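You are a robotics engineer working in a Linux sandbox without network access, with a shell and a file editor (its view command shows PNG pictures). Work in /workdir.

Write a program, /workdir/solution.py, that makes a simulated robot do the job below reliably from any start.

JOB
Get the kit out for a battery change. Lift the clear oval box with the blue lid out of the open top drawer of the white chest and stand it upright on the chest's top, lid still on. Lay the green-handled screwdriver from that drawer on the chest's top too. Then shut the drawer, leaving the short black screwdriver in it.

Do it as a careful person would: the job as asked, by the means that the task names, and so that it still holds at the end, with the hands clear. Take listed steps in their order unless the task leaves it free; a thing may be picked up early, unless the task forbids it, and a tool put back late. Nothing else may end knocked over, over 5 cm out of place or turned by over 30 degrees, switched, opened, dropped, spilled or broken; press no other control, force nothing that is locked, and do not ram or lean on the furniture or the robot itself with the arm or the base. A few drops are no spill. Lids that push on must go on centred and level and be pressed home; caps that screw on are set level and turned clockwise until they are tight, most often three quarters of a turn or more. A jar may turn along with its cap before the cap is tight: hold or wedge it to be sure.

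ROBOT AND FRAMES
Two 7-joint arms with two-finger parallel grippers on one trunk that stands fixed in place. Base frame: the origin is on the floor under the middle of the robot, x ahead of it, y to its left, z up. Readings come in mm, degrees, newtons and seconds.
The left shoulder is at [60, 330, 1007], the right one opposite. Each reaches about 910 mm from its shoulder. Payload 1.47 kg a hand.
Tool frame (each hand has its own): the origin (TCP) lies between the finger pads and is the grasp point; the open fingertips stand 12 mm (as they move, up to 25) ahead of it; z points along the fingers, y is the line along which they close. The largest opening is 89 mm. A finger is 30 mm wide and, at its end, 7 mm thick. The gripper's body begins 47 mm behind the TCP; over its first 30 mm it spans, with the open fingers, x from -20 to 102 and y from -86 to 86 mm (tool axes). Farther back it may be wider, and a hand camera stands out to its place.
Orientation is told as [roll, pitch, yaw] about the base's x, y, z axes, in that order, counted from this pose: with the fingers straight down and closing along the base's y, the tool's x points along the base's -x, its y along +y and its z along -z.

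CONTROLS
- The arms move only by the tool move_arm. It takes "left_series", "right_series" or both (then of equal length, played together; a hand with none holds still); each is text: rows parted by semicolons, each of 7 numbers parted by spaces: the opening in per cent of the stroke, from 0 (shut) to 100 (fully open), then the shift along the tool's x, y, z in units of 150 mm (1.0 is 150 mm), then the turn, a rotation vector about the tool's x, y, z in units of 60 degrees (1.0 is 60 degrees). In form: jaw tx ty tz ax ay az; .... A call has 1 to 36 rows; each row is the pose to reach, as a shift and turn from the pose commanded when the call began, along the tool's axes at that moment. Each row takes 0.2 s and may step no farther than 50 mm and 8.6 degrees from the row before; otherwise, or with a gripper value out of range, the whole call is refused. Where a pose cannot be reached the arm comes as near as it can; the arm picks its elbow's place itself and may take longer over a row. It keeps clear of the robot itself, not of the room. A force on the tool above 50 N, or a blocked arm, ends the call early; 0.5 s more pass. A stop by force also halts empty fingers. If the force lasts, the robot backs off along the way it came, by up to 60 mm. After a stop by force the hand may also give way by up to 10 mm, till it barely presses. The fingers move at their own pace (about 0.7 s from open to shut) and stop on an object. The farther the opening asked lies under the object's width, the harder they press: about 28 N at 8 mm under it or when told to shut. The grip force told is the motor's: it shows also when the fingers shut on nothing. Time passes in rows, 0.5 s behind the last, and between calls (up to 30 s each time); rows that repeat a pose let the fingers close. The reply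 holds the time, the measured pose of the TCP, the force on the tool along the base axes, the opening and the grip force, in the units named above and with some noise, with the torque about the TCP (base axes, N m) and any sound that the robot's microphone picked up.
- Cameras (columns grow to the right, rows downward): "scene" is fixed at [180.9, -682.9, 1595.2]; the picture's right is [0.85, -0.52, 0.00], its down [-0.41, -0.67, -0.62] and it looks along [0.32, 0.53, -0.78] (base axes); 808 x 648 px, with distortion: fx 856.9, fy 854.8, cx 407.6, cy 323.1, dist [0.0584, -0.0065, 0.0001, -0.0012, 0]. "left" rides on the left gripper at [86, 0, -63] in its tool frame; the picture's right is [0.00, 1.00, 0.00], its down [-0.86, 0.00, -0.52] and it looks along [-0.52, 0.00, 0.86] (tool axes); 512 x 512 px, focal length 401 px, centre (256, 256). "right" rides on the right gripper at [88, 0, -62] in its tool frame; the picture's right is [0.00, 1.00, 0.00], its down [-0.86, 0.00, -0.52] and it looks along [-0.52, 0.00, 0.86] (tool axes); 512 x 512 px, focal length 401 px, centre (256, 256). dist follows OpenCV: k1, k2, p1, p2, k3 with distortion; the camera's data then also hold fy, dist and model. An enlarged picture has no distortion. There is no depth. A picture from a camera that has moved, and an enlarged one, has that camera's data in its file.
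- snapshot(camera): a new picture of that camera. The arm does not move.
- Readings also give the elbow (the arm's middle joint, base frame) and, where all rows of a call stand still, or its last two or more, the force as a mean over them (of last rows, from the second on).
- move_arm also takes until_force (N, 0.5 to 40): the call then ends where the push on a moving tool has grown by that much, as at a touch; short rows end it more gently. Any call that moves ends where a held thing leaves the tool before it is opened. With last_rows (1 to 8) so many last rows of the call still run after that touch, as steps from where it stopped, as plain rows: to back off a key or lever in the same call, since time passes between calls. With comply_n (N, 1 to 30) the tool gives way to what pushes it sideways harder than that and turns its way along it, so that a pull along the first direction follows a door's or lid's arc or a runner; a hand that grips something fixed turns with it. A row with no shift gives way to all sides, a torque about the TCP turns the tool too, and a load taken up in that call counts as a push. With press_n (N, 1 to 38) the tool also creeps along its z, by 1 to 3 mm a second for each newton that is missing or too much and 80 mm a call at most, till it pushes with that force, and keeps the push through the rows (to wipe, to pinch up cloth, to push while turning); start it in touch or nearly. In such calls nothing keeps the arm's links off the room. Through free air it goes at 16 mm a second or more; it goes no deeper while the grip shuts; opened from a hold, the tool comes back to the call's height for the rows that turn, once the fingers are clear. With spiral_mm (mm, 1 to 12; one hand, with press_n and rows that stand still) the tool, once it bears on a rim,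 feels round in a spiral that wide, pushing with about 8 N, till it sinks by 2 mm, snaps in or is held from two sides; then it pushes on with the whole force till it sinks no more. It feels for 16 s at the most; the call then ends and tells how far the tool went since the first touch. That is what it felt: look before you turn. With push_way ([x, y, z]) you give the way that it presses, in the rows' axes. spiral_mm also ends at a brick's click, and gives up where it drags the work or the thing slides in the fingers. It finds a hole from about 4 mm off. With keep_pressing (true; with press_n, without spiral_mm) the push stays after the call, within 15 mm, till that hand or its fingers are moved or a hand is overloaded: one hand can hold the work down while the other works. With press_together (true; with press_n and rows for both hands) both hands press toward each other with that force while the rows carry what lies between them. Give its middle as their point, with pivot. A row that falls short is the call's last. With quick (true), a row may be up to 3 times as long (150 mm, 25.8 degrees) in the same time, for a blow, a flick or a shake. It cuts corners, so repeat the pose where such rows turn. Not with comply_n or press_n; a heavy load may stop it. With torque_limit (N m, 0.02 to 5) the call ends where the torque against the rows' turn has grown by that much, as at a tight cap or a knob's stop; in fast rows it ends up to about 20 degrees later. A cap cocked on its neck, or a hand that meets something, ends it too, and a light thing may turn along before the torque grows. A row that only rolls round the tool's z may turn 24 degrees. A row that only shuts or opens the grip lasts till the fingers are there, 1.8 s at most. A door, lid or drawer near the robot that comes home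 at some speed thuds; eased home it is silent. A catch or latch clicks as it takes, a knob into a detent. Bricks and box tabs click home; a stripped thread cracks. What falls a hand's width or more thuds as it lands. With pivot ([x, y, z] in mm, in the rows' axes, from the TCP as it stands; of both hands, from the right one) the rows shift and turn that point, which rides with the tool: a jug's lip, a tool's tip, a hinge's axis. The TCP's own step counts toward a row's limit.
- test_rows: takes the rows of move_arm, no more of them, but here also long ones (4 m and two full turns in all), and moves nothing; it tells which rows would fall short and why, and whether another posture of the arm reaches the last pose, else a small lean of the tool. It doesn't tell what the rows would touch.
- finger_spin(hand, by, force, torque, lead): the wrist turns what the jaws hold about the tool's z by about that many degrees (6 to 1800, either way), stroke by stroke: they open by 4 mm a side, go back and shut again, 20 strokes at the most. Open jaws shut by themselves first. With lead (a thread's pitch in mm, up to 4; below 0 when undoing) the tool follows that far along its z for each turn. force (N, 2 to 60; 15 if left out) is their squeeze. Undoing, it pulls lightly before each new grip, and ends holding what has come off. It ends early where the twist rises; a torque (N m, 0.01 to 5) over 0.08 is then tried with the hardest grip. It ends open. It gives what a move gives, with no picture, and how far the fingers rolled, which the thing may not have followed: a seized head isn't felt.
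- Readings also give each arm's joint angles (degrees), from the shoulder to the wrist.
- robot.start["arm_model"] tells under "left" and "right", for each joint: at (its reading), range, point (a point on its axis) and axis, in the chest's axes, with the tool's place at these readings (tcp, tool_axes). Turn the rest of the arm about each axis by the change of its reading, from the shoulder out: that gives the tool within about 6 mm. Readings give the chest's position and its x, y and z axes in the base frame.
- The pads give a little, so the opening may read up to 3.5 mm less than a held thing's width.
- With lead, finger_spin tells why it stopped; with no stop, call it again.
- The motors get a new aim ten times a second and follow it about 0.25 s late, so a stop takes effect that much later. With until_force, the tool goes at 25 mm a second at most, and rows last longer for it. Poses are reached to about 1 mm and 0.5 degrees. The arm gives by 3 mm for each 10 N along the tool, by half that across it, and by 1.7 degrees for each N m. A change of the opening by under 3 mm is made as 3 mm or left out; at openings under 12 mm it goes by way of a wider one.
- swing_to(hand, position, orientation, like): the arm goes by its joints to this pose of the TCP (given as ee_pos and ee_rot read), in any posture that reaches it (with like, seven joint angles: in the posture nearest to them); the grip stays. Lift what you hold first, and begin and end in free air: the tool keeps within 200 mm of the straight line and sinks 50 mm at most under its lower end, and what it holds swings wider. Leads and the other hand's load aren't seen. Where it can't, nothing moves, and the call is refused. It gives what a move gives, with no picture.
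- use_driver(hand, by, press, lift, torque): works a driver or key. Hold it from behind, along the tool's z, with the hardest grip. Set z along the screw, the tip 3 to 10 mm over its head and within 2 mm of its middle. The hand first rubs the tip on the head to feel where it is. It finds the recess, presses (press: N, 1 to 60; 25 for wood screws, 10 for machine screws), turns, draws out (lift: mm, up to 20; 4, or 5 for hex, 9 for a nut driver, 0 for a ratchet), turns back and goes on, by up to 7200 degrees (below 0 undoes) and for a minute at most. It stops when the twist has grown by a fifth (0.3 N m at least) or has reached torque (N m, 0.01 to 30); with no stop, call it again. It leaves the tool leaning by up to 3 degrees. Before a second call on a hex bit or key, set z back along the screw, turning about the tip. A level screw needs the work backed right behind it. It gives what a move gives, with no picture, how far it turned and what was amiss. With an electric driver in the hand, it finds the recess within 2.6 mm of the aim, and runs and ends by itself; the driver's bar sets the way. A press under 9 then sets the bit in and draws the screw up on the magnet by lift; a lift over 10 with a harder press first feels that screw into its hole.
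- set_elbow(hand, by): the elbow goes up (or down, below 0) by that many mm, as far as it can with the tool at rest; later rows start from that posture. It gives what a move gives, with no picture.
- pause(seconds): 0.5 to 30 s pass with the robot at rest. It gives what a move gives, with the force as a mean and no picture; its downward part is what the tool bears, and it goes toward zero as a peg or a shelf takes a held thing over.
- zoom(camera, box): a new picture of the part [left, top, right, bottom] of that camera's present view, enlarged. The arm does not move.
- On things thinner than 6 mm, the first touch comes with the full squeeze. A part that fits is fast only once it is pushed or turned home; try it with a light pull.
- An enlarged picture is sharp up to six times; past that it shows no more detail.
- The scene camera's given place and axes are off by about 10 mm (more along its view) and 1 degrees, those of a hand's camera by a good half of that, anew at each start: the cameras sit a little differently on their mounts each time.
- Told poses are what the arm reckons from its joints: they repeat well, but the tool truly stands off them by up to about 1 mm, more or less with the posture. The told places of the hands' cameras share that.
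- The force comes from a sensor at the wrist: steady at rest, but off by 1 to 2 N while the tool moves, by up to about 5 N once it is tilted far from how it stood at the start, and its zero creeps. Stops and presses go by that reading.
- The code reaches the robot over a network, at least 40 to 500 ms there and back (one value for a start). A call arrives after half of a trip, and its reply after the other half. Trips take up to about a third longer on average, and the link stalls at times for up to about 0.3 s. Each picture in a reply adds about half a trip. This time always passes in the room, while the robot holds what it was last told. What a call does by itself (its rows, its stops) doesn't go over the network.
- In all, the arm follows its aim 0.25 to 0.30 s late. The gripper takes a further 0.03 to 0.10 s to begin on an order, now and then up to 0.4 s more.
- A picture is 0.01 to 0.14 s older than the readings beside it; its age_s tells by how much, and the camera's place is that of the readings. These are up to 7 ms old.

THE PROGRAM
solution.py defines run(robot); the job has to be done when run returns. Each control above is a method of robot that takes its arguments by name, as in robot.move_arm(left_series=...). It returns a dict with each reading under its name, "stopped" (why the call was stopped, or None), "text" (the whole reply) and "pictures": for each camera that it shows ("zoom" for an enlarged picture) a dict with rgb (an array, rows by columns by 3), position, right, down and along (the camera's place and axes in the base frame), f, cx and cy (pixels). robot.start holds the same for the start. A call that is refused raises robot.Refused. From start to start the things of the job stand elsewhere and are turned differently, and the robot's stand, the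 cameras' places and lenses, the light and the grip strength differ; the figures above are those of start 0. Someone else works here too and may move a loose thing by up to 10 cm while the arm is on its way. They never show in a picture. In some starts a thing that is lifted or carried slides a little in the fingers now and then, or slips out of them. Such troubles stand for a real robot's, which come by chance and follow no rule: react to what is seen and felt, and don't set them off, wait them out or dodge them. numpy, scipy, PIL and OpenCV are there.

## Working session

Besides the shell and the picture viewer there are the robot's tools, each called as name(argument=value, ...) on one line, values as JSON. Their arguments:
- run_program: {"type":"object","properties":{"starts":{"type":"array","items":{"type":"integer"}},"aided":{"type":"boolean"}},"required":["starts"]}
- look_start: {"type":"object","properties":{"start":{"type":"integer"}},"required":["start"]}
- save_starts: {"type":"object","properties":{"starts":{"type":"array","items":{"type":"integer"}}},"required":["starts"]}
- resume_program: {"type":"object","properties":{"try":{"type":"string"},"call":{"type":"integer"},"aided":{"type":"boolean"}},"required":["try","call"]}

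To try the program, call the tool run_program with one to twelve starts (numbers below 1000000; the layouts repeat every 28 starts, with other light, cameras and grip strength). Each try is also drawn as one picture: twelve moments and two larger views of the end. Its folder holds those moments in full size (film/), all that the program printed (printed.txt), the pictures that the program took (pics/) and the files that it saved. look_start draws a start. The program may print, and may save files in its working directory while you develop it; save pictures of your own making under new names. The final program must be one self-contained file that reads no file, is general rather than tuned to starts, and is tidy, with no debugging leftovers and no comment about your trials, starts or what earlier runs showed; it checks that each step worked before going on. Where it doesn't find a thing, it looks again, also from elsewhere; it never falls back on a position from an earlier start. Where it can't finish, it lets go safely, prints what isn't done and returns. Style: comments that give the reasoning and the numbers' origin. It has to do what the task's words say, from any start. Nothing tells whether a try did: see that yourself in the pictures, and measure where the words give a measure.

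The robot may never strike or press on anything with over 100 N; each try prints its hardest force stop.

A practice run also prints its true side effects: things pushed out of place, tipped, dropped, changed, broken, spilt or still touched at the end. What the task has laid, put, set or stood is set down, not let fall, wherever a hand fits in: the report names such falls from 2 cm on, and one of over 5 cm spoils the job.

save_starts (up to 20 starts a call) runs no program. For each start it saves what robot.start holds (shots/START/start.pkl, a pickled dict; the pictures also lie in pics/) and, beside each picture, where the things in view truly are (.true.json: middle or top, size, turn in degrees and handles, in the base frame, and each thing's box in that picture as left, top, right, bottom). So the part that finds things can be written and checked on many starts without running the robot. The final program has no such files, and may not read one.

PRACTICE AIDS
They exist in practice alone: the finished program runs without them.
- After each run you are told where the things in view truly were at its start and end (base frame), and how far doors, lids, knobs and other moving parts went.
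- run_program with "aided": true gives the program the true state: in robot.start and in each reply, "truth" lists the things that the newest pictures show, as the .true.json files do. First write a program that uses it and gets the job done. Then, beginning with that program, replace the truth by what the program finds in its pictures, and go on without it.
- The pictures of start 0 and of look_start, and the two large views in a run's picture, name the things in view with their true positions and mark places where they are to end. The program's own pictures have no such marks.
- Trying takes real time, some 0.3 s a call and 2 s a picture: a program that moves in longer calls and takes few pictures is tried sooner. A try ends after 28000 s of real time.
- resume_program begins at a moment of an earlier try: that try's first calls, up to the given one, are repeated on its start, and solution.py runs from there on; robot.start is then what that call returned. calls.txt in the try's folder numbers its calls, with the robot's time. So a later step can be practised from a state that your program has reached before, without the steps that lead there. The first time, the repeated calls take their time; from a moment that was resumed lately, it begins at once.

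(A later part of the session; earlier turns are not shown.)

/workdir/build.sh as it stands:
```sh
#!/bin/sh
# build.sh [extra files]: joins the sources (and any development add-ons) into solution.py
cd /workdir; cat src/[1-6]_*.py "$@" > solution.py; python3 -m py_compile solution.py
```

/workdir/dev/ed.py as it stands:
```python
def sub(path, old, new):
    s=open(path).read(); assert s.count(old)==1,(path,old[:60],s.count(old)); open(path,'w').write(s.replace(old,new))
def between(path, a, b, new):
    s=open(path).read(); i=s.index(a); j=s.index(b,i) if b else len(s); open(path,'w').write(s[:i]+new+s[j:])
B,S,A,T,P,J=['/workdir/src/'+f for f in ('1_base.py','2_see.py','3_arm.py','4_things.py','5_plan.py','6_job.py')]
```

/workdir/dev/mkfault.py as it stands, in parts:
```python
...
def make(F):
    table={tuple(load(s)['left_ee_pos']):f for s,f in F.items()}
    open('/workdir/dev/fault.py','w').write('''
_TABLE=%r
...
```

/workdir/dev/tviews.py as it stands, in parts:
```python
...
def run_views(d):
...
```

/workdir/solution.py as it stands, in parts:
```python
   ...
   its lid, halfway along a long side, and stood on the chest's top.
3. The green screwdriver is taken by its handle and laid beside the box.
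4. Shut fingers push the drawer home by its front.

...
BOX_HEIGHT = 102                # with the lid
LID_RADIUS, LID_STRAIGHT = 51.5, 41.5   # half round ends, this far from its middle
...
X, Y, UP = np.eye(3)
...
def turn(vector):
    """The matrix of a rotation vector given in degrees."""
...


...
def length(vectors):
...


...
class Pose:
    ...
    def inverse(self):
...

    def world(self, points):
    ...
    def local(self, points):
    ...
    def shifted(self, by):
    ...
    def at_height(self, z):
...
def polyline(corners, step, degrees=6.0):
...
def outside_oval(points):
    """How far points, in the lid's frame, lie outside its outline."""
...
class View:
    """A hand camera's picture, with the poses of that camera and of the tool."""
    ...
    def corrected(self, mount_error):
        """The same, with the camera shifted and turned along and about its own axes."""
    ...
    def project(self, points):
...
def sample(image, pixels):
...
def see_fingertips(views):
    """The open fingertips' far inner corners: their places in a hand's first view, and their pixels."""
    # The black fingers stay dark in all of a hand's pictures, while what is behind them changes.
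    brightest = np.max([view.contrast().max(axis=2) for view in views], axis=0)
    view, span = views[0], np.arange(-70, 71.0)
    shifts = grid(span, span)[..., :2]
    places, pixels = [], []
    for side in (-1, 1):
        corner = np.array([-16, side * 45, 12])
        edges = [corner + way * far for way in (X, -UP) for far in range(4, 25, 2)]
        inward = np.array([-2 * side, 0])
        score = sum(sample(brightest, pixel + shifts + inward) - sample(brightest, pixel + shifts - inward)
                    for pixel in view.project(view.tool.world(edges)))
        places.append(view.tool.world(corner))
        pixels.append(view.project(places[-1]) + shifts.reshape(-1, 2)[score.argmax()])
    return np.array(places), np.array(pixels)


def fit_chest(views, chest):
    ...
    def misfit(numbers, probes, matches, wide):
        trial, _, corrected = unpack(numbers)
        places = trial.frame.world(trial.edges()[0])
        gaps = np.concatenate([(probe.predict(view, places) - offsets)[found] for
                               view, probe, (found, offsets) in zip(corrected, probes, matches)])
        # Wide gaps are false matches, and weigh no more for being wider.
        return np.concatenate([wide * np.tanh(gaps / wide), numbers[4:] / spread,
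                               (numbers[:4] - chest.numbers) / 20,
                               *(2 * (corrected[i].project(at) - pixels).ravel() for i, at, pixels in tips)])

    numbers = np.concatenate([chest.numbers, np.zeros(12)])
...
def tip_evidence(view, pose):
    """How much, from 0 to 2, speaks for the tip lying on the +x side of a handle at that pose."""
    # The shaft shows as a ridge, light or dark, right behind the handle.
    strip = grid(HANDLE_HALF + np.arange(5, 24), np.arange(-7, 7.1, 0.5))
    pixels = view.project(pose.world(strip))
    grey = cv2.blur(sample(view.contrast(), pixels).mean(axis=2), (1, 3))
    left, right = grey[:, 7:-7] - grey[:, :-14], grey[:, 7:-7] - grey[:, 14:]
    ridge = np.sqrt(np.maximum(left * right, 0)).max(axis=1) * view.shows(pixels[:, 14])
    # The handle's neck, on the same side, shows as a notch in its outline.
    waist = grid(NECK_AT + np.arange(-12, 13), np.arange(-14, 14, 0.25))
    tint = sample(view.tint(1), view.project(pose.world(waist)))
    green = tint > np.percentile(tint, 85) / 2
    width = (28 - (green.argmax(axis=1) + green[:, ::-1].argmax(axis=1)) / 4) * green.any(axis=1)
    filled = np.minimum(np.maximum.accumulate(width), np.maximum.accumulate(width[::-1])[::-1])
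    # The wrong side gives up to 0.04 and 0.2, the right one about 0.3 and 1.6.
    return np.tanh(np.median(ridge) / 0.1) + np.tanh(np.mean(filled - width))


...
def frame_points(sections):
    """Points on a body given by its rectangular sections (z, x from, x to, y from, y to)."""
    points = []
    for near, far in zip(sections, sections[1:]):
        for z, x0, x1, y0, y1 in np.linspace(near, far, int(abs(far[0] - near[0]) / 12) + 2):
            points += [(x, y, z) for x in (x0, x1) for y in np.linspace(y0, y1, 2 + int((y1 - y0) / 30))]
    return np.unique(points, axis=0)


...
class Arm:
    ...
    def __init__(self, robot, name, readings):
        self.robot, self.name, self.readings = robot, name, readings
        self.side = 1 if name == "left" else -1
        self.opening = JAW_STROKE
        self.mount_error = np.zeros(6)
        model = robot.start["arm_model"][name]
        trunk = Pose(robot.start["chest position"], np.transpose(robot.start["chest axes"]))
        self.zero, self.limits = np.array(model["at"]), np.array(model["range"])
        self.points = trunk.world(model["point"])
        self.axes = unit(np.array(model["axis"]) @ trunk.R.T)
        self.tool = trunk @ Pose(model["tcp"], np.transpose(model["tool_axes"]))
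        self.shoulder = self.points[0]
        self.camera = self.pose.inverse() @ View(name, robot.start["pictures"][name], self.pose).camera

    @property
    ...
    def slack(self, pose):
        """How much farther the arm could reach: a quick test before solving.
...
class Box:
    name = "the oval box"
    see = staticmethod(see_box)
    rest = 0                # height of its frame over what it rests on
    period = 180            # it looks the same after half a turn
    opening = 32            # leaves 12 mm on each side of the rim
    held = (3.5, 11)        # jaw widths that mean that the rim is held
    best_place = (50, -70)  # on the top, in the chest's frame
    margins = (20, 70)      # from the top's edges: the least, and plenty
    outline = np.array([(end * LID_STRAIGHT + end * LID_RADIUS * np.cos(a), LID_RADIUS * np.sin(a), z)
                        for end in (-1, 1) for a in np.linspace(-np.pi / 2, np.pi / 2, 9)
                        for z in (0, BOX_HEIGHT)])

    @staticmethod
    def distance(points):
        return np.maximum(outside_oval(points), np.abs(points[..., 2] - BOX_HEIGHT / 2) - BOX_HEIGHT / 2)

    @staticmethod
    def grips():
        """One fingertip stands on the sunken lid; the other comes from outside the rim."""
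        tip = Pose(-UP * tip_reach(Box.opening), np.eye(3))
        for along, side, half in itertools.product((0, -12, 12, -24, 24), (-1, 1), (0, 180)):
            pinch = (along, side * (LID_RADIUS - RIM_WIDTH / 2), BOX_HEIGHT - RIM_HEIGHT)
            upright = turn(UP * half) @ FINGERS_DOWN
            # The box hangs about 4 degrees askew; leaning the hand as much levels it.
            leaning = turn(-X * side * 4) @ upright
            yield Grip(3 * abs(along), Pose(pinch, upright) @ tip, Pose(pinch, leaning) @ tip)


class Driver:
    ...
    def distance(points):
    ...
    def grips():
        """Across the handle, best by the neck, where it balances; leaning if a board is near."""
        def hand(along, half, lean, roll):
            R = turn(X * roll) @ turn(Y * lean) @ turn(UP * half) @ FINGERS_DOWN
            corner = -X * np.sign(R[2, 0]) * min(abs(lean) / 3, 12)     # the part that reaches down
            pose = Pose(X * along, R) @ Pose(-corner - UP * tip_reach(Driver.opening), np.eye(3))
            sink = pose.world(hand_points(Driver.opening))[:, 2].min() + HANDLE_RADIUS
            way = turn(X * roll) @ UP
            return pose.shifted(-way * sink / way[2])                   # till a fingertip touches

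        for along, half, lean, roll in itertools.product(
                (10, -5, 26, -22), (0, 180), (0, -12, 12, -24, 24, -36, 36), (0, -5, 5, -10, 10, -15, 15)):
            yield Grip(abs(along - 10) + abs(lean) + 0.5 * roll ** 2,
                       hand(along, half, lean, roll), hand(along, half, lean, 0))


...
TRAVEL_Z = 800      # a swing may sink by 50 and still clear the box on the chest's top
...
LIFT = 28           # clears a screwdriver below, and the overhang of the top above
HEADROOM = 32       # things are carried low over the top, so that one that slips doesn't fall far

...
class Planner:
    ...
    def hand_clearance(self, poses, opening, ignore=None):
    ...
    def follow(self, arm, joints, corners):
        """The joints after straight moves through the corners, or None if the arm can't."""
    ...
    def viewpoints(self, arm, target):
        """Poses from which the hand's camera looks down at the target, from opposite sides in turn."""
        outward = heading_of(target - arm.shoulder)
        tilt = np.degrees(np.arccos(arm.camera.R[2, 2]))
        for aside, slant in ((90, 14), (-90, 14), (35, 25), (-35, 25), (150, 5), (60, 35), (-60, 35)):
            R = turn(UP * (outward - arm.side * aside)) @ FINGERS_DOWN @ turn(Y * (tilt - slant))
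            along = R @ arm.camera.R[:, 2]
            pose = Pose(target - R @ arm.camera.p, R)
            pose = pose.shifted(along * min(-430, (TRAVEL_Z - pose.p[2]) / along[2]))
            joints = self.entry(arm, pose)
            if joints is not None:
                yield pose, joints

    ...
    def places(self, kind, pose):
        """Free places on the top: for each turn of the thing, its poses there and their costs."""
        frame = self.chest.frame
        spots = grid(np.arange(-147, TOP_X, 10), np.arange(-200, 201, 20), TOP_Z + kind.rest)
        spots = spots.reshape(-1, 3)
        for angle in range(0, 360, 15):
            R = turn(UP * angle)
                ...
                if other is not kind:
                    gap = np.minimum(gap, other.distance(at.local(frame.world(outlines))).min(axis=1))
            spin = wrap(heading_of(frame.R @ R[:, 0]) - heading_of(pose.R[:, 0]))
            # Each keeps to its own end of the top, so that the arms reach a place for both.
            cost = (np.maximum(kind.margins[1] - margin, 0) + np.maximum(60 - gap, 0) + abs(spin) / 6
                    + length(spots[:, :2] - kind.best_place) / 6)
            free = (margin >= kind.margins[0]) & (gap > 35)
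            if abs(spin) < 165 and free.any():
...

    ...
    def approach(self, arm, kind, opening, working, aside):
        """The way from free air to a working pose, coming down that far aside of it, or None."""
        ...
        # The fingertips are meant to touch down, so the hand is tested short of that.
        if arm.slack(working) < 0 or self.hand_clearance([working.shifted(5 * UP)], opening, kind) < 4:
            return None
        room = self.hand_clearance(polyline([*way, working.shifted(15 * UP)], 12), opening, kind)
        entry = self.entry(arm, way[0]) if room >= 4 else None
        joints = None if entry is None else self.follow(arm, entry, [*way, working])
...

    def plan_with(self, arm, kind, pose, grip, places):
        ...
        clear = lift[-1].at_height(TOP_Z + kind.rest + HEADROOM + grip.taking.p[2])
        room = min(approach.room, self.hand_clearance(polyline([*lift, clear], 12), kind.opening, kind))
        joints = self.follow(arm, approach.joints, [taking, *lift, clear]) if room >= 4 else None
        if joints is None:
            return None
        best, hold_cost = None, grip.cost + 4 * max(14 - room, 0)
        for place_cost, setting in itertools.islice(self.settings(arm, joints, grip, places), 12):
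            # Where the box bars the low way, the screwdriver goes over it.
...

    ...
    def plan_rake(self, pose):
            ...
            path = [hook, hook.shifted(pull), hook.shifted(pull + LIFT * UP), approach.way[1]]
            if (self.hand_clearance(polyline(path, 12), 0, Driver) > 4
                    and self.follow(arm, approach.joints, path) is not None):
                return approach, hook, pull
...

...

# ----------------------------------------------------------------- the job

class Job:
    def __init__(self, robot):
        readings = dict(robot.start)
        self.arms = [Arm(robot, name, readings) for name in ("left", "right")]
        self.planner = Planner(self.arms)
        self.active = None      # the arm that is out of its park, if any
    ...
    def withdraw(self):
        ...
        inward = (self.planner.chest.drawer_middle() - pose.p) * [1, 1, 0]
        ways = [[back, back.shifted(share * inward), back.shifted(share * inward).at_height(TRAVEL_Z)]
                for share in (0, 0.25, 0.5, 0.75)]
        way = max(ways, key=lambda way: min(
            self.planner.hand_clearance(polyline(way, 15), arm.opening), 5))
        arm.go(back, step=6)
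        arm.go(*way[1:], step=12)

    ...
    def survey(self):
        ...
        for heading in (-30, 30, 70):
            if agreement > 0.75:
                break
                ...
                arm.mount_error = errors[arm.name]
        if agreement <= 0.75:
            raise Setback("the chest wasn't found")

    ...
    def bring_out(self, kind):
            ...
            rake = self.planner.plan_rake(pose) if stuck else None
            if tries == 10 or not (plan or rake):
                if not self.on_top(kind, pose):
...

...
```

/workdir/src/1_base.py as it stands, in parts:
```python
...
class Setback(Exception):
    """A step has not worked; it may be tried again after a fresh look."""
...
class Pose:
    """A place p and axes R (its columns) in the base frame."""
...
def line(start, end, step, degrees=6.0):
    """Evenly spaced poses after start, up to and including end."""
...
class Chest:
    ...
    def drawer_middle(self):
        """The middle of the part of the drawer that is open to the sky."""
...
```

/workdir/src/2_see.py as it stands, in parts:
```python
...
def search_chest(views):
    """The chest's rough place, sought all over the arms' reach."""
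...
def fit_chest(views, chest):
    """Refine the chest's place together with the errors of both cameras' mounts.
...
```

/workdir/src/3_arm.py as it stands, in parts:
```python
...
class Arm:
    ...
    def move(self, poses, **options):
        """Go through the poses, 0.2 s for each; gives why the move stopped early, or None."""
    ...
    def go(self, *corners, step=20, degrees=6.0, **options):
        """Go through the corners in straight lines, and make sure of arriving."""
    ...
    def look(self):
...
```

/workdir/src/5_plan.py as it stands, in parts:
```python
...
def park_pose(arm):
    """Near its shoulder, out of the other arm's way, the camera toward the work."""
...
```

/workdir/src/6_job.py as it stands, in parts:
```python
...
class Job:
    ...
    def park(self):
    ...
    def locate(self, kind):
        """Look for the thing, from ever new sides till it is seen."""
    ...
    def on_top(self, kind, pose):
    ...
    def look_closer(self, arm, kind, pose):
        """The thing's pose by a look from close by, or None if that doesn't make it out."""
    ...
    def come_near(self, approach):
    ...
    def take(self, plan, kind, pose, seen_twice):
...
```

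```bash
cd /workdir && python3 - <<'E'
import sys; sys.path.insert(0,'/workdir/dev')
from ed import *
sub(B,'''3. The green screwdriver is taken by its handle and laid beside the box.
''','''3. The green screwdriver is taken by its handle and laid beside the box. If it
   lies too close to a board for the jaws, it is first raked into the open.
''')
sub(S,'''    """The open fingertips' far inner corners: their places in a hand's first view, and their pixels."""''',
      '''    """The places and pixels of the open fingertips' far inner corners in a hand's first view."""''')
sub(S,'''        score = sum(sample(brightest, pixel + shifts + inward) - sample(brightest, pixel + shifts - inward)
''','''        score = sum(sample(brightest, pixel + shifts + inward)
                    - sample(brightest, pixel + shifts - inward)
''')
sub(S,'''        # Wide gaps are false matches, and weigh no more for being wider.
        return np.concatenate([wide * np.tanh(gaps / wide), numbers[4:] / spread,
                               (numbers[:4] - chest.numbers) / 20,
                               *(2 * (corrected[i].project(at) - pixels).ravel() for i, at, pixels in tips)])
''','''        tip_gaps = np.ravel([corrected[i].project(at) - pixels for i, at, pixels in tips])
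        # Wide gaps are false matches, and weigh no more for being wider.
        return np.concatenate([wide * np.tanh(gaps / wide), 2 * tip_gaps, numbers[4:] / spread,
                               (numbers[:4] - chest.numbers) / 20])
''')
sub(S,"    # The wrong side gives up to 0.04 and 0.2, the right one about 0.3 and 1.6.\n",
      "    # The ridge stands out by about 0.3 and the notch is 1.6 mm deep on average.\n    # Both are capped, so that a glint elsewhere can't outvote the other sign.\n")
sub(A,'''            points += [(x, y, z) for x in (x0, x1) for y in np.linspace(y0, y1, 2 + int((y1 - y0) / 30))]
''','''            points += itertools.product((x0, x1), np.linspace(y0, y1, 2 + int((y1 - y0) / 30)), [z])
''')
sub(A,'''        self.camera = self.pose.inverse() @ View(name, robot.start["pictures"][name], self.pose).camera
''','''        view = View(name, robot.start["pictures"][name], self.pose)
        self.camera = view.tool.inverse() @ view.camera
''')
sub(T,'''    outline = np.array([(end * LID_STRAIGHT + end * LID_RADIUS * np.cos(a), LID_RADIUS * np.sin(a), z)
''','''    outline = np.array([(end * (LID_STRAIGHT + LID_RADIUS * np.cos(a)), LID_RADIUS * np.sin(a), z)
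''')
sub(T,'''        return np.maximum(outside_oval(points), np.abs(points[..., 2] - BOX_HEIGHT / 2) - BOX_HEIGHT / 2)
''','''        half = BOX_HEIGHT / 2
        return np.maximum(outside_oval(points), np.abs(points[..., 2] - half) - half)
''')
sub(T,'''                (10, -5, 26, -22), (0, 180), (0, -12, 12, -24, 24, -36, 36), (0, -5, 5, -10, 10, -15, 15)):
''','''                (10, -5, 26, -22), (0, 180), range(-36, 37, 12), range(-15, 16, 5)):
''')
sub(P,'''        """Poses from which the hand's camera looks down at the target, from opposite sides in turn."""''',
      '''        """Poses whose camera looks down at the target, from opposite sides in turn."""''')
sub(P,'''        for aside, slant in ((90, 14), (-90, 14), (35, 25), (-35, 25), (150, 5), (60, 35), (-60, 35)):
''','''        for aside, slant in zip((90, -90, 35, -35, 150, 60, -60), (14, 14, 25, 25, 5, 35, 35)):
''')
sub(P,'''            pose = pose.shifted(along * min(-430,''','''            # From 430 mm off, the picture takes in the whole drawer.
            pose = pose.shifted(along * min(-430,''')
sub(P,'''                    gap = np.minimum(gap, other.distance(at.local(frame.world(outlines))).min(axis=1))
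''','''                    distances = other.distance(at.local(frame.world(outlines)))
                    gap = np.minimum(gap, distances.min(axis=1))
''')
sub(P,'''            cost = (np.maximum(kind.margins[1] - margin, 0) + np.maximum(60 - gap, 0) + abs(spin) / 6
                    + length(spots[:, :2] - kind.best_place) / 6)
''','''            cost = (np.maximum(kind.margins[1] - margin, 0) + np.maximum(60 - gap, 0)
                    + (abs(spin) + length(spots[:, :2] - kind.best_place)) / 6)
''')
sub(P,'''        if arm.slack(working) < 0 or self.hand_clearance([working.shifted(5 * UP)], opening, kind) < 4:
''','''        if (arm.slack(working) < 0
                or self.hand_clearance([working.shifted(5 * UP)], opening, kind) < LEAST_ROOM):
''')
sub(P,"way[0]) if room >= 4 else None","way[0]) if room >= LEAST_ROOM else None")
sub(P,'''        room = min(approach.room, self.hand_clearance(polyline([*lift, clear], 12), kind.opening, kind))
        joints = self.follow(arm, approach.joints, [taking, *lift, clear]) if room >= 4 else None
        if joints is None:
            return None
        best, hold_cost = None, grip.cost + 4 * max(14 - room, 0)
''','''        room = self.hand_clearance(polyline([*lift, clear], 12), kind.opening, kind)
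        joints = self.follow(arm, approach.joints, [taking, *lift, clear])
        if room < LEAST_ROOM or joints is None:
            return None
        best, hold_cost = None, grip.cost + 4 * max(14 - min(room, approach.room), 0)
''')
sub(P,"0, Driver) > 4\n","0, Driver) >= LEAST_ROOM\n")
sub(P,"HEADROOM = 32 ","LEAST_ROOM = 4      # between hand and boards: the error of a place that is seen\nHEADROOM = 32 ")
sub(J,'''        ways = [[back, back.shifted(share * inward), back.shifted(share * inward).at_height(TRAVEL_Z)]
                for share in (0, 0.25, 0.5, 0.75)]
        way = max(ways, key=lambda way: min(
            self.planner.hand_clearance(polyline(way, 15), arm.opening), 5))
''','''        corners = [back.shifted(share * inward) for share in (0, 0.25, 0.5, 0.75)]
        ways = [[back, corner, corner.at_height(TRAVEL_Z)] for corner in corners]
        # The first way that has room enough, or else the one that has most.
        way = max(ways, key=lambda way: min(
            self.planner.hand_clearance(polyline(way, 15), arm.opening), LEAST_ROOM))
''')
sub(J,'''# ----------------------------------------------------------------- the job

''','''# ----------------------------------------------------------------- the job

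GOOD_FIT = 0.75     # share of the chest's edges; shade and glare hide up to a fifth of them
MOST_TRIES = 10     # for each thing


''')
s=open(J).read().replace('agreement > 0.75','agreement > GOOD_FIT').replace('agreement <= 0.75','agreement <= GOOD_FIT').replace('tries == 10','tries == MOST_TRIES').rstrip('\n')+'\n'
open(J,'w').write(s)
s=open(S).read().rstrip('\n')+'\n\n\n'; open(S,'w').write(s)
E
./build.sh && awk 'length>100{print FILENAME":"FNR": "$0}' src/*.py; grep -n -B3 "^# -----" solution.py | head -40; sed -n '/^GOOD_FIT/,$p' solution.py
```

```text
51-    """A step has not worked; it may be tried again after a fresh look."""
52-
53-
54:# ---------------------------------------------------------------- geometry
--
195-        return ~((enter < leave) & (leave > 0) & (enter < 1)).any(axis=1)
196-
197-
198:# ------------------------------------------------------------------ seeing
--
541-    return best if lead > 0 else reverse
542-
543-
544:# -------------------------------------------------------------------- arms
--
731-        return self.look()
732-
733-
734:# -------------------------------------------------------------- the things
--
802-                       hand(along, half, lean, roll), hand(along, half, lean, 0))
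803-
804-
805:# ---------------------------------------------------------------- planning
--
1042-                yield approach, home
1043-
1044-
1045:# ----------------------------------------------------------------- the job
GOOD_FIT = 0.75     # share of the chest's edges; shade and glare hide up to a fifth of them
MOST_TRIES = 10     # for each thing


class Job:
    def __init__(self, robot):
        readings = dict(robot.start)
        self.arms = [Arm(robot, name, readings) for name in ("left", "right")]
        self.planner = Planner(self.arms)
        self.active = None      # the arm that is out of its park, if any

    def swing(self, arm, pose, joints):
        """Bring a hand to a pose in free air; only one arm is out at a time."""
        if self.active is not arm or not self.planner.swing_clear(arm, arm.joints, joints):
            self.park()
        self.active = arm
        arm.swing(pose, joints)

    def park(self):
        arm = self.active
        if arm:
            arm.swing(park_pose(arm), arm.posture(park_pose(arm)))
            self.active = None

    def withdraw(self):
        """Take the empty hand up into free air, out from under the top if need be."""
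        arm = self.active
        if not arm or arm.pose.p[2] > TRAVEL_Z - 10:
            return
        pose = arm.pose
        back = pose.shifted(-NEAR * pose.R[:, 2])
        inward = (self.planner.chest.drawer_middle() - pose.p) * [1, 1, 0]
        corners = [back.shifted(share * inward) for share in (0, 0.25, 0.5, 0.75)]
        ways = [[back, corner, corner.at_height(TRAVEL_Z)] for corner in corners]
        # The first way that has room enough, or else the one that has most.
        way = max(ways, key=lambda way: min(
            self.planner.hand_clearance(polyline(way, 15), arm.opening), LEAST_ROOM))
        arm.go(back, step=6)
        arm.go(*way[1:], step=12)

    def attempt(self, action, *arguments):
        """Try the action and take the hand clear; gives whether it worked."""
        try:
            action(*arguments)
            return True
        except Setback as setback:
            print(f"Setback: {setback}.")
            return False
        finally:
            self.withdraw()

    def views(self, targets, arms):
        """Pictures of the targets, each from a new side."""
        for arm in arms:
            sides = [self.planner.viewpoints(arm, target) for target in targets]
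            for viewpoint in filter(None, itertools.chain(*itertools.zip_longest(*sides))):
                if self.attempt(self.swing, arm, *viewpoint):
                    yield arm.open_look()

    def survey(self):
        """Find the chest, and the errors of the cameras' mounts."""
        planner = self.planner
        for arm in self.arms:
            if not planner.chest:
                # Nothing is known of the room yet, so the hand is drawn in before it swings.
                arm.move(line(arm.pose, Pose((340, arm.side * 190, 900), arm.pose.R), 25))
            self.active = arm
            self.park()
        views = [arm.look() for arm in self.arms]
        planner.chest, _, agreement = fit_chest(views, search_chest(views))
        for heading in (-30, 30, 70):
            if agreement > GOOD_FIT:
                break
            for arm in self.arms:
                pose = Pose(park_pose(arm).p + [40, -70 * arm.side, 40],
                            turn(UP * heading * arm.side) @ park_pose(arm).R)
                joints = arm.posture(pose)
                if joints is not None:
                    self.active = arm
                    arm.swing(pose, joints)
                    views.append(arm.look())
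                    self.park()
            planner.chest, _, agreement = fit_chest(views, search_chest(views))
        if agreement > GOOD_FIT:
            # Views from opposite sides part a camera's error from the chest's place.
            for arm in self.arms[::-1]:
                views += itertools.islice(self.views([planner.chest.drawer_middle()], [arm]), 2)
            planner.chest, errors, agreement = fit_chest(views, planner.chest)
            for arm in self.arms:
                arm.mount_error = errors[arm.name]
        if agreement <= GOOD_FIT:
            raise Setback("the chest wasn't found")

    def locate(self, kind):
        """Look for the thing, from ever new sides till it is seen."""
        planner = self.planner
        targets = [planner.chest.drawer_middle(), planner.chest.frame.world([60, 0, TOP_Z + 40])]
        last = planner.things.get(kind)
        if last and last.p[2] > TRAY_Z[1]:
            targets.reverse()
        here = [self.active.open_look()] if self.active else []
        arms = sorted(self.arms, key=lambda arm: arm is not self.active)
        for view in itertools.chain(here, self.views(targets, arms)):
            pose = kind.see(view, planner.chest)
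            if pose:
                planner.things[kind] = pose
                return pose
        raise Setback(f"{kind.name} isn't seen from any side")

    def on_top(self, kind, pose):
        return abs(pose.p[2] - kind.rest - TOP_Z) < 8 and self.planner.edge_margin(kind, pose) > 12

    def look_closer(self, arm, kind, pose):
        """The thing's pose by a look from close by, or None if that doesn't make it out."""
        seen = kind.see(arm.look(), self.planner.chest, glimpse=True)
        if not seen:
            return None
        shift = (seen.p - pose.p) * [1, 1, 0]
        spin = wrap(heading_of(seen.R[:, 0]) - heading_of(pose.R[:, 0]), 180)
        if length(shift) > 15 or abs(spin) > 10:    # well over the error of a look
            self.planner.things[kind] = seen
            raise Setback(f"{kind.name} has moved")
        return Pose(pose.p + shift, turn(UP * spin) @ pose.R)

    def come_near(self, approach):
        arm, (entry, beside, near) = approach.arm, approach.way
        self.swing(arm, entry, approach.entry)
        arm.opening = approach.opening
        arm.go(beside.at_height(max(beside.p[2], TOP_Z) + 45), step=15)
        arm.creep(beside, near)

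    def take(self, plan, kind, pose, seen_twice):
        arm = plan.approach.arm
        self.come_near(plan.approach)
        closer = self.look_closer(arm, kind, pose)
        if not closer and not seen_twice:
            raise Setback(f"{kind.name} isn't seen where it was")
        pose = closer or pose
        taking = pose @ plan.grip.taking
        down = taking.R[:, 2]
        arm.creep(taking.shifted(-NEAR * down), taking.shifted(-20 * down))
        # The rim is only 6 mm high and the handle's middle 9, so the depth is found by touch.
        arm.touch(26 * down, 4)
        short = (taking.p - arm.pose.p) @ down
        if abs(short) > 3.5:
            raise Setback(f"the fingers ended {short:.0f} mm short of their depth at {kind.name}")
        arm.set_jaws(0)
        if not kind.held[0] < arm.width < kind.held[1]:
            raise Setback(f"the jaws shut to {arm.width:.0f} mm at {kind.name}")
        self.look_closer(arm, kind, pose)

    def carry(self, plan, kind):
        arm = plan.approach.arm
        arm.creep(*plan.way[:2])
        arm.go(*plan.way[2:], step=15, degrees=5)
        if not arm.holds:
            raise Setback(f"{kind.name} has slipped out")

    def set_down(self, plan, kind):
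        """Lower it by touch, as it may have slid in the fingers."""
        arm, level = plan.approach.arm, plan.setting.p[2]
        met = arm.lower(level + 15, 4, step=4) or arm.lower(level - 10, 4)
        if arm.holds and arm.pose.p[2] > level + 6:
            met = arm.lower(level - 10, 9)      # it hangs askew: a firmer push levels it
        if not arm.holds:
            raise Setback(f"{kind.name} has slipped out")
        if not met or arm.pose.p[2] > level + 20:
            raise Setback(f"{kind.name} didn't come to rest on the top")
        self.planner.things[kind] = arm.pose @ plan.grip.setting.inverse()

    def put_back(self, plan):
        """Retrace the way with what is still held, and set it down where it came from."""
        arm, lifted = plan.approach.arm, plan.way[0]
        if arm.pose.p[2] > lifted.p[2] - LIFT / 2:
            way = polyline(plan.way, 8, 3)
            reached = np.argmin([length(pose.p - arm.pose.p) for pose in way])
            arm.move(polyline([arm.pose, *way[reached::-1]], 9))
        arm.lower(lifted.p[2] - LIFT - 10, 4)

    def transfer(self, plan, kind, pose, seen_twice):
        arm = plan.approach.arm
        try:
            self.take(plan, kind, pose, seen_twice)
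            self.carry(plan, kind)
            self.set_down(plan, kind)
        except Setback:
            if arm.holds:
                self.put_back(plan)
            raise
        finally:
            if arm.opening == 0:
                arm.set_jaws(kind.opening)

    def rake(self, approach, hook, pull):
        """Draw the screwdriver away from a board that leaves no room for the jaws."""
        arm = approach.arm
        self.come_near(approach)
        arm.creep(hook.shifted(15 * UP))
        arm.lower(hook.p[2] - 6, 3)
        # A millimetre deeper gives about 3 N, for a hold on the handle's back.
        arm.move(line(arm.pose.shifted(-UP), arm.pose.shifted(pull - UP), 2), until_force=12)
        arm.creep(arm.pose.shifted(LIFT * UP), approach.way[1])

    def bring_out(self, kind):
        """Work at the thing till it has been set down on the top and is seen resting there."""
        grips, plan, pose, set_down = list(kind.grips()), None, None, True
        for tries in itertools.count():
            before, pose = pose, self.locate(kind)
            if set_down and self.on_top(kind, pose):
                return
            unmoved = bool(before) and length(pose.p - before.p) < 7
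            if plan and unmoved:
                # Nothing has changed, so the same hold would fail in the same way.
                failed = plan.grip.taking.p
                grips = [grip._replace(cost=grip.cost + 50 * (length(grip.taking.p - failed) < 9))
                         for grip in grips]
            plan = self.planner.plan_transfer(kind, pose, grips)
            stuck = not plan and kind is Driver and pose.p[2] < TRAY_Z[1]
            rake = self.planner.plan_rake(pose) if stuck else None
            if tries == MOST_TRIES or not (plan or rake):
                if not self.on_top(kind, pose):
                    raise Setback(f"no hand gets {kind.name} onto the top")
                print(f"Left where it fell on the top, without being set down: {kind.name}.")
                return
            if plan:
                set_down = self.attempt(self.transfer, plan, kind, pose, unmoved)
            else:
                self.attempt(self.rake, *rake)

    def push(self, approach, home):
        planner, arm = self.planner, approach.arm
        outward = planner.chest.frame.R[:, 0]
        self.come_near(approach)
        arm.creep(home.shifted(outward * (planner.chest.out + 15)))
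        # A drawer may take 35 N; more than that is a jam, and isn't forced.
        jammed = arm.touch(min((home.p - arm.pose.p) @ outward + 22, 0) * outward, 40, step=4)
        shut = False
        for force in () if jammed else (10, 25, 38):
            # Its catch draws it in from 12 mm on. It is shut if the front
            # then stands firm, flush with the top within the fit's 5 mm.
            firm = arm.touch(-50 * outward, force, step=1.4)
            shut = firm and (arm.pose.p - home.p) @ outward < 5
            if shut:
                break
        planner.chest = planner.chest.with_drawer(max((arm.pose.p - home.p) @ outward, 0))
        arm.move(line(arm.pose, arm.pose.shifted(50 * outward), 10))
        if not shut:
            raise Setback(f"the drawer stopped {planner.chest.out:.0f} mm short of home")

    def shut_drawer(self):
        plans = itertools.islice(self.planner.pushes(), 3)
        if not any(self.attempt(self.push, *plan) for plan in plans):
            raise Setback("no hand gets the drawer home")


def run(robot):
    job = Job(robot)
    steps = [("find the chest", job.survey),
             ("stand the box on the chest's top", lambda: job.bring_out(Box)),
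             ("lay the green screwdriver on the top", lambda: job.bring_out(Driver)),
             ("see that the box still stands there", lambda: job.bring_out(Box)),
             ("shut the drawer", job.shut_drawer),
             ("see the box on the top at the end", lambda: job.bring_out(Box)),
             ("see the screwdriver on the top at the end", lambda: job.bring_out(Driver))]
    try:
        while steps:
            steps[0][1]()
            steps.pop(0)
        print("The box and the green screwdriver are on the chest's top, and the drawer is shut.")
    except Setback as setback:
        print(f"Given up, as {setback}. Not done: {'; '.join(name for name, _ in steps)}.")
    try:
        job.withdraw()
        job.park()
    except Setback as setback:
        print(f"The hands may not be clear, as {setback}.")
```

```bash
cd /workdir && python3 - <<'E'
import sys; sys.path.insert(0,'/workdir/dev')
from ed import *
between(J,"    def survey(self):","    def locate(self",'''    def find_chest(self):
        """Look round from near the shoulders till the chest is made out; gives the pictures."""
        for arm in self.arms:
            # Nothing is known of the room yet, so the hand is drawn in before it swings.
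            arm.move(line(arm.pose, Pose((340, arm.side * 190, 900), arm.pose.R), 25))
            self.active = arm
            self.park()
        views = [arm.look() for arm in self.arms]
        headings = [-25, 25, 60]
        while True:
            self.planner.chest, _, agreement = fit_chest(views, search_chest(views))
            if agreement > GOOD_FIT:
                return views
            if not headings:
                raise Setback("the chest isn't seen from any side")
            heading = headings.pop(0)
            for arm in self.arms:
                parked = park_pose(arm)
                turned = turn(UP * heading * arm.side) @ parked.R
                arm.go(Pose(parked.p + [40, -70 * arm.side, 40], turned))
                views.append(arm.look())
                arm.go(parked)

    def survey(self):
        """Find the chest's exact place, and the errors of the cameras' mounts."""
        planner, views = self.planner, self.find_chest()
        # Views from opposite sides part a camera's error from the chest's place.
        sources = [self.views([planner.chest.drawer_middle()], [arm]) for arm in self.arms[::-1]]
        for _ in range(3):
            for source in sources:
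                views += itertools.islice(source, 2)
            chest, errors, agreement = fit_chest(views, planner.chest)
            if agreement > GOOD_FIT:
                planner.chest = chest
                for arm in self.arms:
                    arm.mount_error = errors[arm.name]
                return
        raise Setback("the pictures don't agree on the chest's place")

''')
sub(J,'''            raise Setback(f"the fingers ended {short:.0f} mm short of their depth at {kind.name}")''',
      '''            raise Setback(f"the fingers ended {off:.0f} mm off their depth at {kind.name}")''')
sub(J,'''        short = (taking.p - arm.pose.p) @ down
        if abs(short) > 3.5:''','''        off = abs((taking.p - arm.pose.p) @ down)
        if off > 3.5:''')
sub(J,'''        self.look_closer(arm, kind, pose)

    def carry''','''        self.look_closer(arm, kind, pose)       # it may have been moved since the last look

    def carry''')
sub(J,'''    def take(self, plan, kind, pose, seen_twice):
''','''    def take(self, plan, kind, pose, seen_twice):
        """Grip it. A thing seen twice at one place needs no look from close by to confirm it."""
''')
sub(J,'''    def on_top(self, kind, pose):
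''','''    def on_top(self, kind, pose):
        """Whether it rests on the top, inside its edges by three times a look's error."""
''')
sub(J,'''    def come_near(self, approach):
''','''    def come_near(self, approach):
        """Come down fast while the fingertips are above every board, then slowly."""
''')
E
cat > dev/t8.py <<'E'
import sys; sys.path.insert(0,'dev')
from tviews import *
for d in sys.argv[1:]:
    R=list(run_views(d)); sv=[v for f,v,p,T in R if p['mount'] is None]
    ch,err,ag=fit_chest(sv[:2],search_chest(sv[:2])); ch2,err,ag2=fit_chest(sv,ch)
    print(d[9:],round(ag,2),round(ag2,2),np.abs(ch.numbers-ch2.numbers).max().round(),end=' | ',flush=True)
E
(python3 dev/t8.py runs/009_* runs/010_* > /tmp/a1 & python3 dev/t8.py runs/015_* runs/017_* runs/018_start12[07] > /tmp/a2; wait); cat /tmp/a1 /tmp/a2
```

```text
start10 1.0 0.98 3.0 | start11 1.0 0.92 1.0 | start12 0.96 0.9 4.0 | start13 0.95 0.94 4.0 | start14 0.99 0.97 9.0 | start15 0.98 0.96 7.0 | start28 0.99 0.93 1.0 | start29 0.98 0.93 4.0 | start30 0.99 0.97 4.0 | start31 0.97 0.97 4.0 | start32 0.98 0.98 3.0 | start9 0.93 0.93 2.0 | start33 1.0 0.99 4.0 | start34 0.98 0.96 7.0 | start35 0.99 0.95 2.0 | start36 0.99 0.97 1.0 | start37 0.97 0.97 1.0 | start38 0.99 0.91 4.0 | start39 1.0 0.97 3.0 | start40 0.98 0.96 5.0 | start41 0.97 0.92 5.0 | start42 0.99 0.99 1.0 | start43 0.99 0.9 3.0 | start56 0.97 0.94 2.0 | start84 0.99 0.97 3.0 | start87 0.98 0.86 3.0 | start88 0.97 0.92 3.0 | start90 1.0 0.97 4.0 | start91 0.98 0.98 3.0 | start94 0.99 0.99 9.0 | start97 0.95 0.92 2.0 | start99 0.96 0.94 2.0 | start112 0.97 0.97 6.0 | start115 0.97 0.96 2.0 | start116 0.99 0.96 3.0 | start117 1.0 0.98 3.0 | start118 0.97 0.94 6.0 | start119 0.98 0.95 8.0 | start122 1.0 0.99 2.0 | start125 0.97 0.95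 3.0 | start120 0.99 0.98 6.0 | start127 0.99 0.97 4.0 | 
```

```bash
cd /workdir && cat > dev/f2.py <<'E'

_fc=fit_chest; _n=[0]
def fit_chest(v,c):
    r=_fc(v,c); _n[0]+=1; print('fit',_n[0],len(v),r[0].numbers,round(r[2],2))
    return r if _n[0] in (4,7) else (r[0],r[1],0.1)
E
./build.sh dev/wrap.py dev/f2.py
```

```text
(no output)
```

run_program(starts=[123,124], aided=true)

```text
start 123: the program ran to its end; ended at 278 s after 112 calls; force stops 0; side effects: none; picture: runs/019_start123/film.png
truly, at the start (base frame, mm): oval box middle [560.0, 229.0, 474.0], turned -59.0 degrees; drawer chest top top [729.0, -105.0, 603.0], turned -135.0 degrees; cross-head screwdriver middle [449.0, 92.0, 434.0], turned -87.0 degrees; top drawer middle [486.0, 139.0, 464.0], slid to 300.0 (shut 0.0, open 300.0); drawer lock middle [536.0, 358.0, 561.0], turned to -0.0 degrees (shut 0.0, open 90.0); blue box lid middle [560.0, 229.0, 521.0], turned -59.0 degrees
truly, at the end (base frame, mm): oval box middle [731.0, -21.0, 652.0], turned -120.0 degrees; drawer chest top top [729.0, -105.0, 603.0], turned -135.0 degrees; cross-head screwdriver middle [667.0, -177.0, 612.0], turned -15.0 degrees; top drawer middle [698.0, -73.0, 464.0], slid to -0.0 (shut 0.0, open 300.0)
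truly, parts that move: top drawer slides from 0 (shut) to 300 (open) mm: 300 at the start, -0 to 300 on the way, -0 at the end; drawer lock turns from 0 (shut) to 90 (open) degrees: -0 at the start, -0 to -0 on the way, -0 at the end; locking bar slides from 0 (shut) to 4 (open) mm: -0 at the start, -0 to -0 on the way, -0 at the end; middle drawer slides from 0 (shut) to 300 (open) mm: 0 at the start, 0 to 0 on the way, 0 at the end
fit 1 2 [ 731.9 -102.6  135.1  298.4] 0.99
fit 2 4 [ 728.  -102.3  135.   298.8] 0.97
fit 3 6 [ 728.7 -102.5  134.9  298.7] 0.97
fit 4 8 [ 728.3 -102.2  135.   298.7] 0.97
fit 5 12 [ 728.7 -101.9  135.   298.8] 0.97
fit 6 16 [ 728.7 -102.   135.   298.7] 0.97
fit 7 20 [ 728.7 -101.9  135.   298.7] 0.97
105 266.2 attempt/push/touch stopped in row 22 (left hand): the force on the tool changed by as much as was asked; the commanded pose now lies on the row's line, as far along as the tool got {'heard': 'thud'}
The box and the green screwdriver are on the chest's top, and the drawer is shut.

start 124: the program ran to its end; ended at 284 s after 114 calls; force stops 0; side effects: none; picture: runs/019_start124/film.png
truly, at the start (base frame, mm): oval box middle [581.0, 136.0, 474.0], turned -22.0 degrees; drawer chest top top [694.0, -140.0, 603.0], turned -135.0 degrees; cross-head screwdriver middle [392.0, 34.0, 434.0], turned -43.0 degrees; top drawer middle [451.0, 104.0, 464.0], slid to 300.0 (shut 0.0, open 300.0); drawer lock middle [501.0, 323.0, 561.0], turned to -0.0 degrees (shut 0.0, open 90.0); blue box lid middle [581.0, 136.0, 521.0], turned -22.0 degrees; stubby flat screwdriver middle [502.0, -78.0, 434.0], turned -43.0 degrees
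truly, at the end (base frame, mm): oval box middle [732.0, -67.0, 652.0], turned -15.0 degrees; cross-head screwdriver middle [612.0, -228.0, 612.0], turned -45.0 degrees; top drawer middle [663.0, -108.0, 464.0], slid to -0.0 (shut 0.0, open 300.0)
truly, parts that move: top drawer slides from 0 (shut) to 300 (open) mm: 300 at the start, -0 to 300 on the way, -0 at the end; drawer lock turns from 0 (shut) to 90 (open) degrees: -0 at the start, -0 to -0 on the way, -0 at the end; locking bar slides from 0 (shut) to 4 (open) mm: -0 at the start, -0 to -0 on the way, -0 at the end; middle drawer slides from 0 (shut) to 300 (open) mm: 0 at the start, 0 to 0 on the way, 0 at the end
fit 1 2 [ 692.1 -131.9  135.5  298.9] 1.0
fit 2 4 [ 693.6 -139.4  134.9  298.6] 0.96
fit 3 6 [ 694.  -139.3  134.9  298.6] 0.96
fit 4 8 [ 693.9 -139.1  134.9  298.6] 0.96
fit 5 12 [ 694.3 -138.9  134.9  298.6] 0.96
fit 6 16 [ 694.2 -138.8  134.9  298.5] 0.96
fit 7 20 [ 694.1 -138.9  134.9  298.5] 0.96
105 266.8 attempt/push/touch stopped in row 20 (left hand): the force on the tool changed by as much as was asked; the commanded pose now lies on the row's line, as far along as the tool got {'heard': 'thud'}
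The box and the green screwdriver are on the chest's top, and the drawer is shut.
```

```bash
cd /workdir && ./build.sh && grep -n -i -E "truth|open\(|pickle|start [0-9]|debug|_log" solution.py; awk 'length>100' solution.py; md5sum solution.py; wc -l solution.py
```

```text
903:    def into_the_open(self, kind, pose):
969:        taking, aside = pose @ grip.taking, self.into_the_open(kind, pose)
1011:        aside, pull = self.into_the_open(Driver, pose), 45 * across
0225d4e7e03f44e1d1c2783bdfcd6d02  solution.py
1330 solution.py
```

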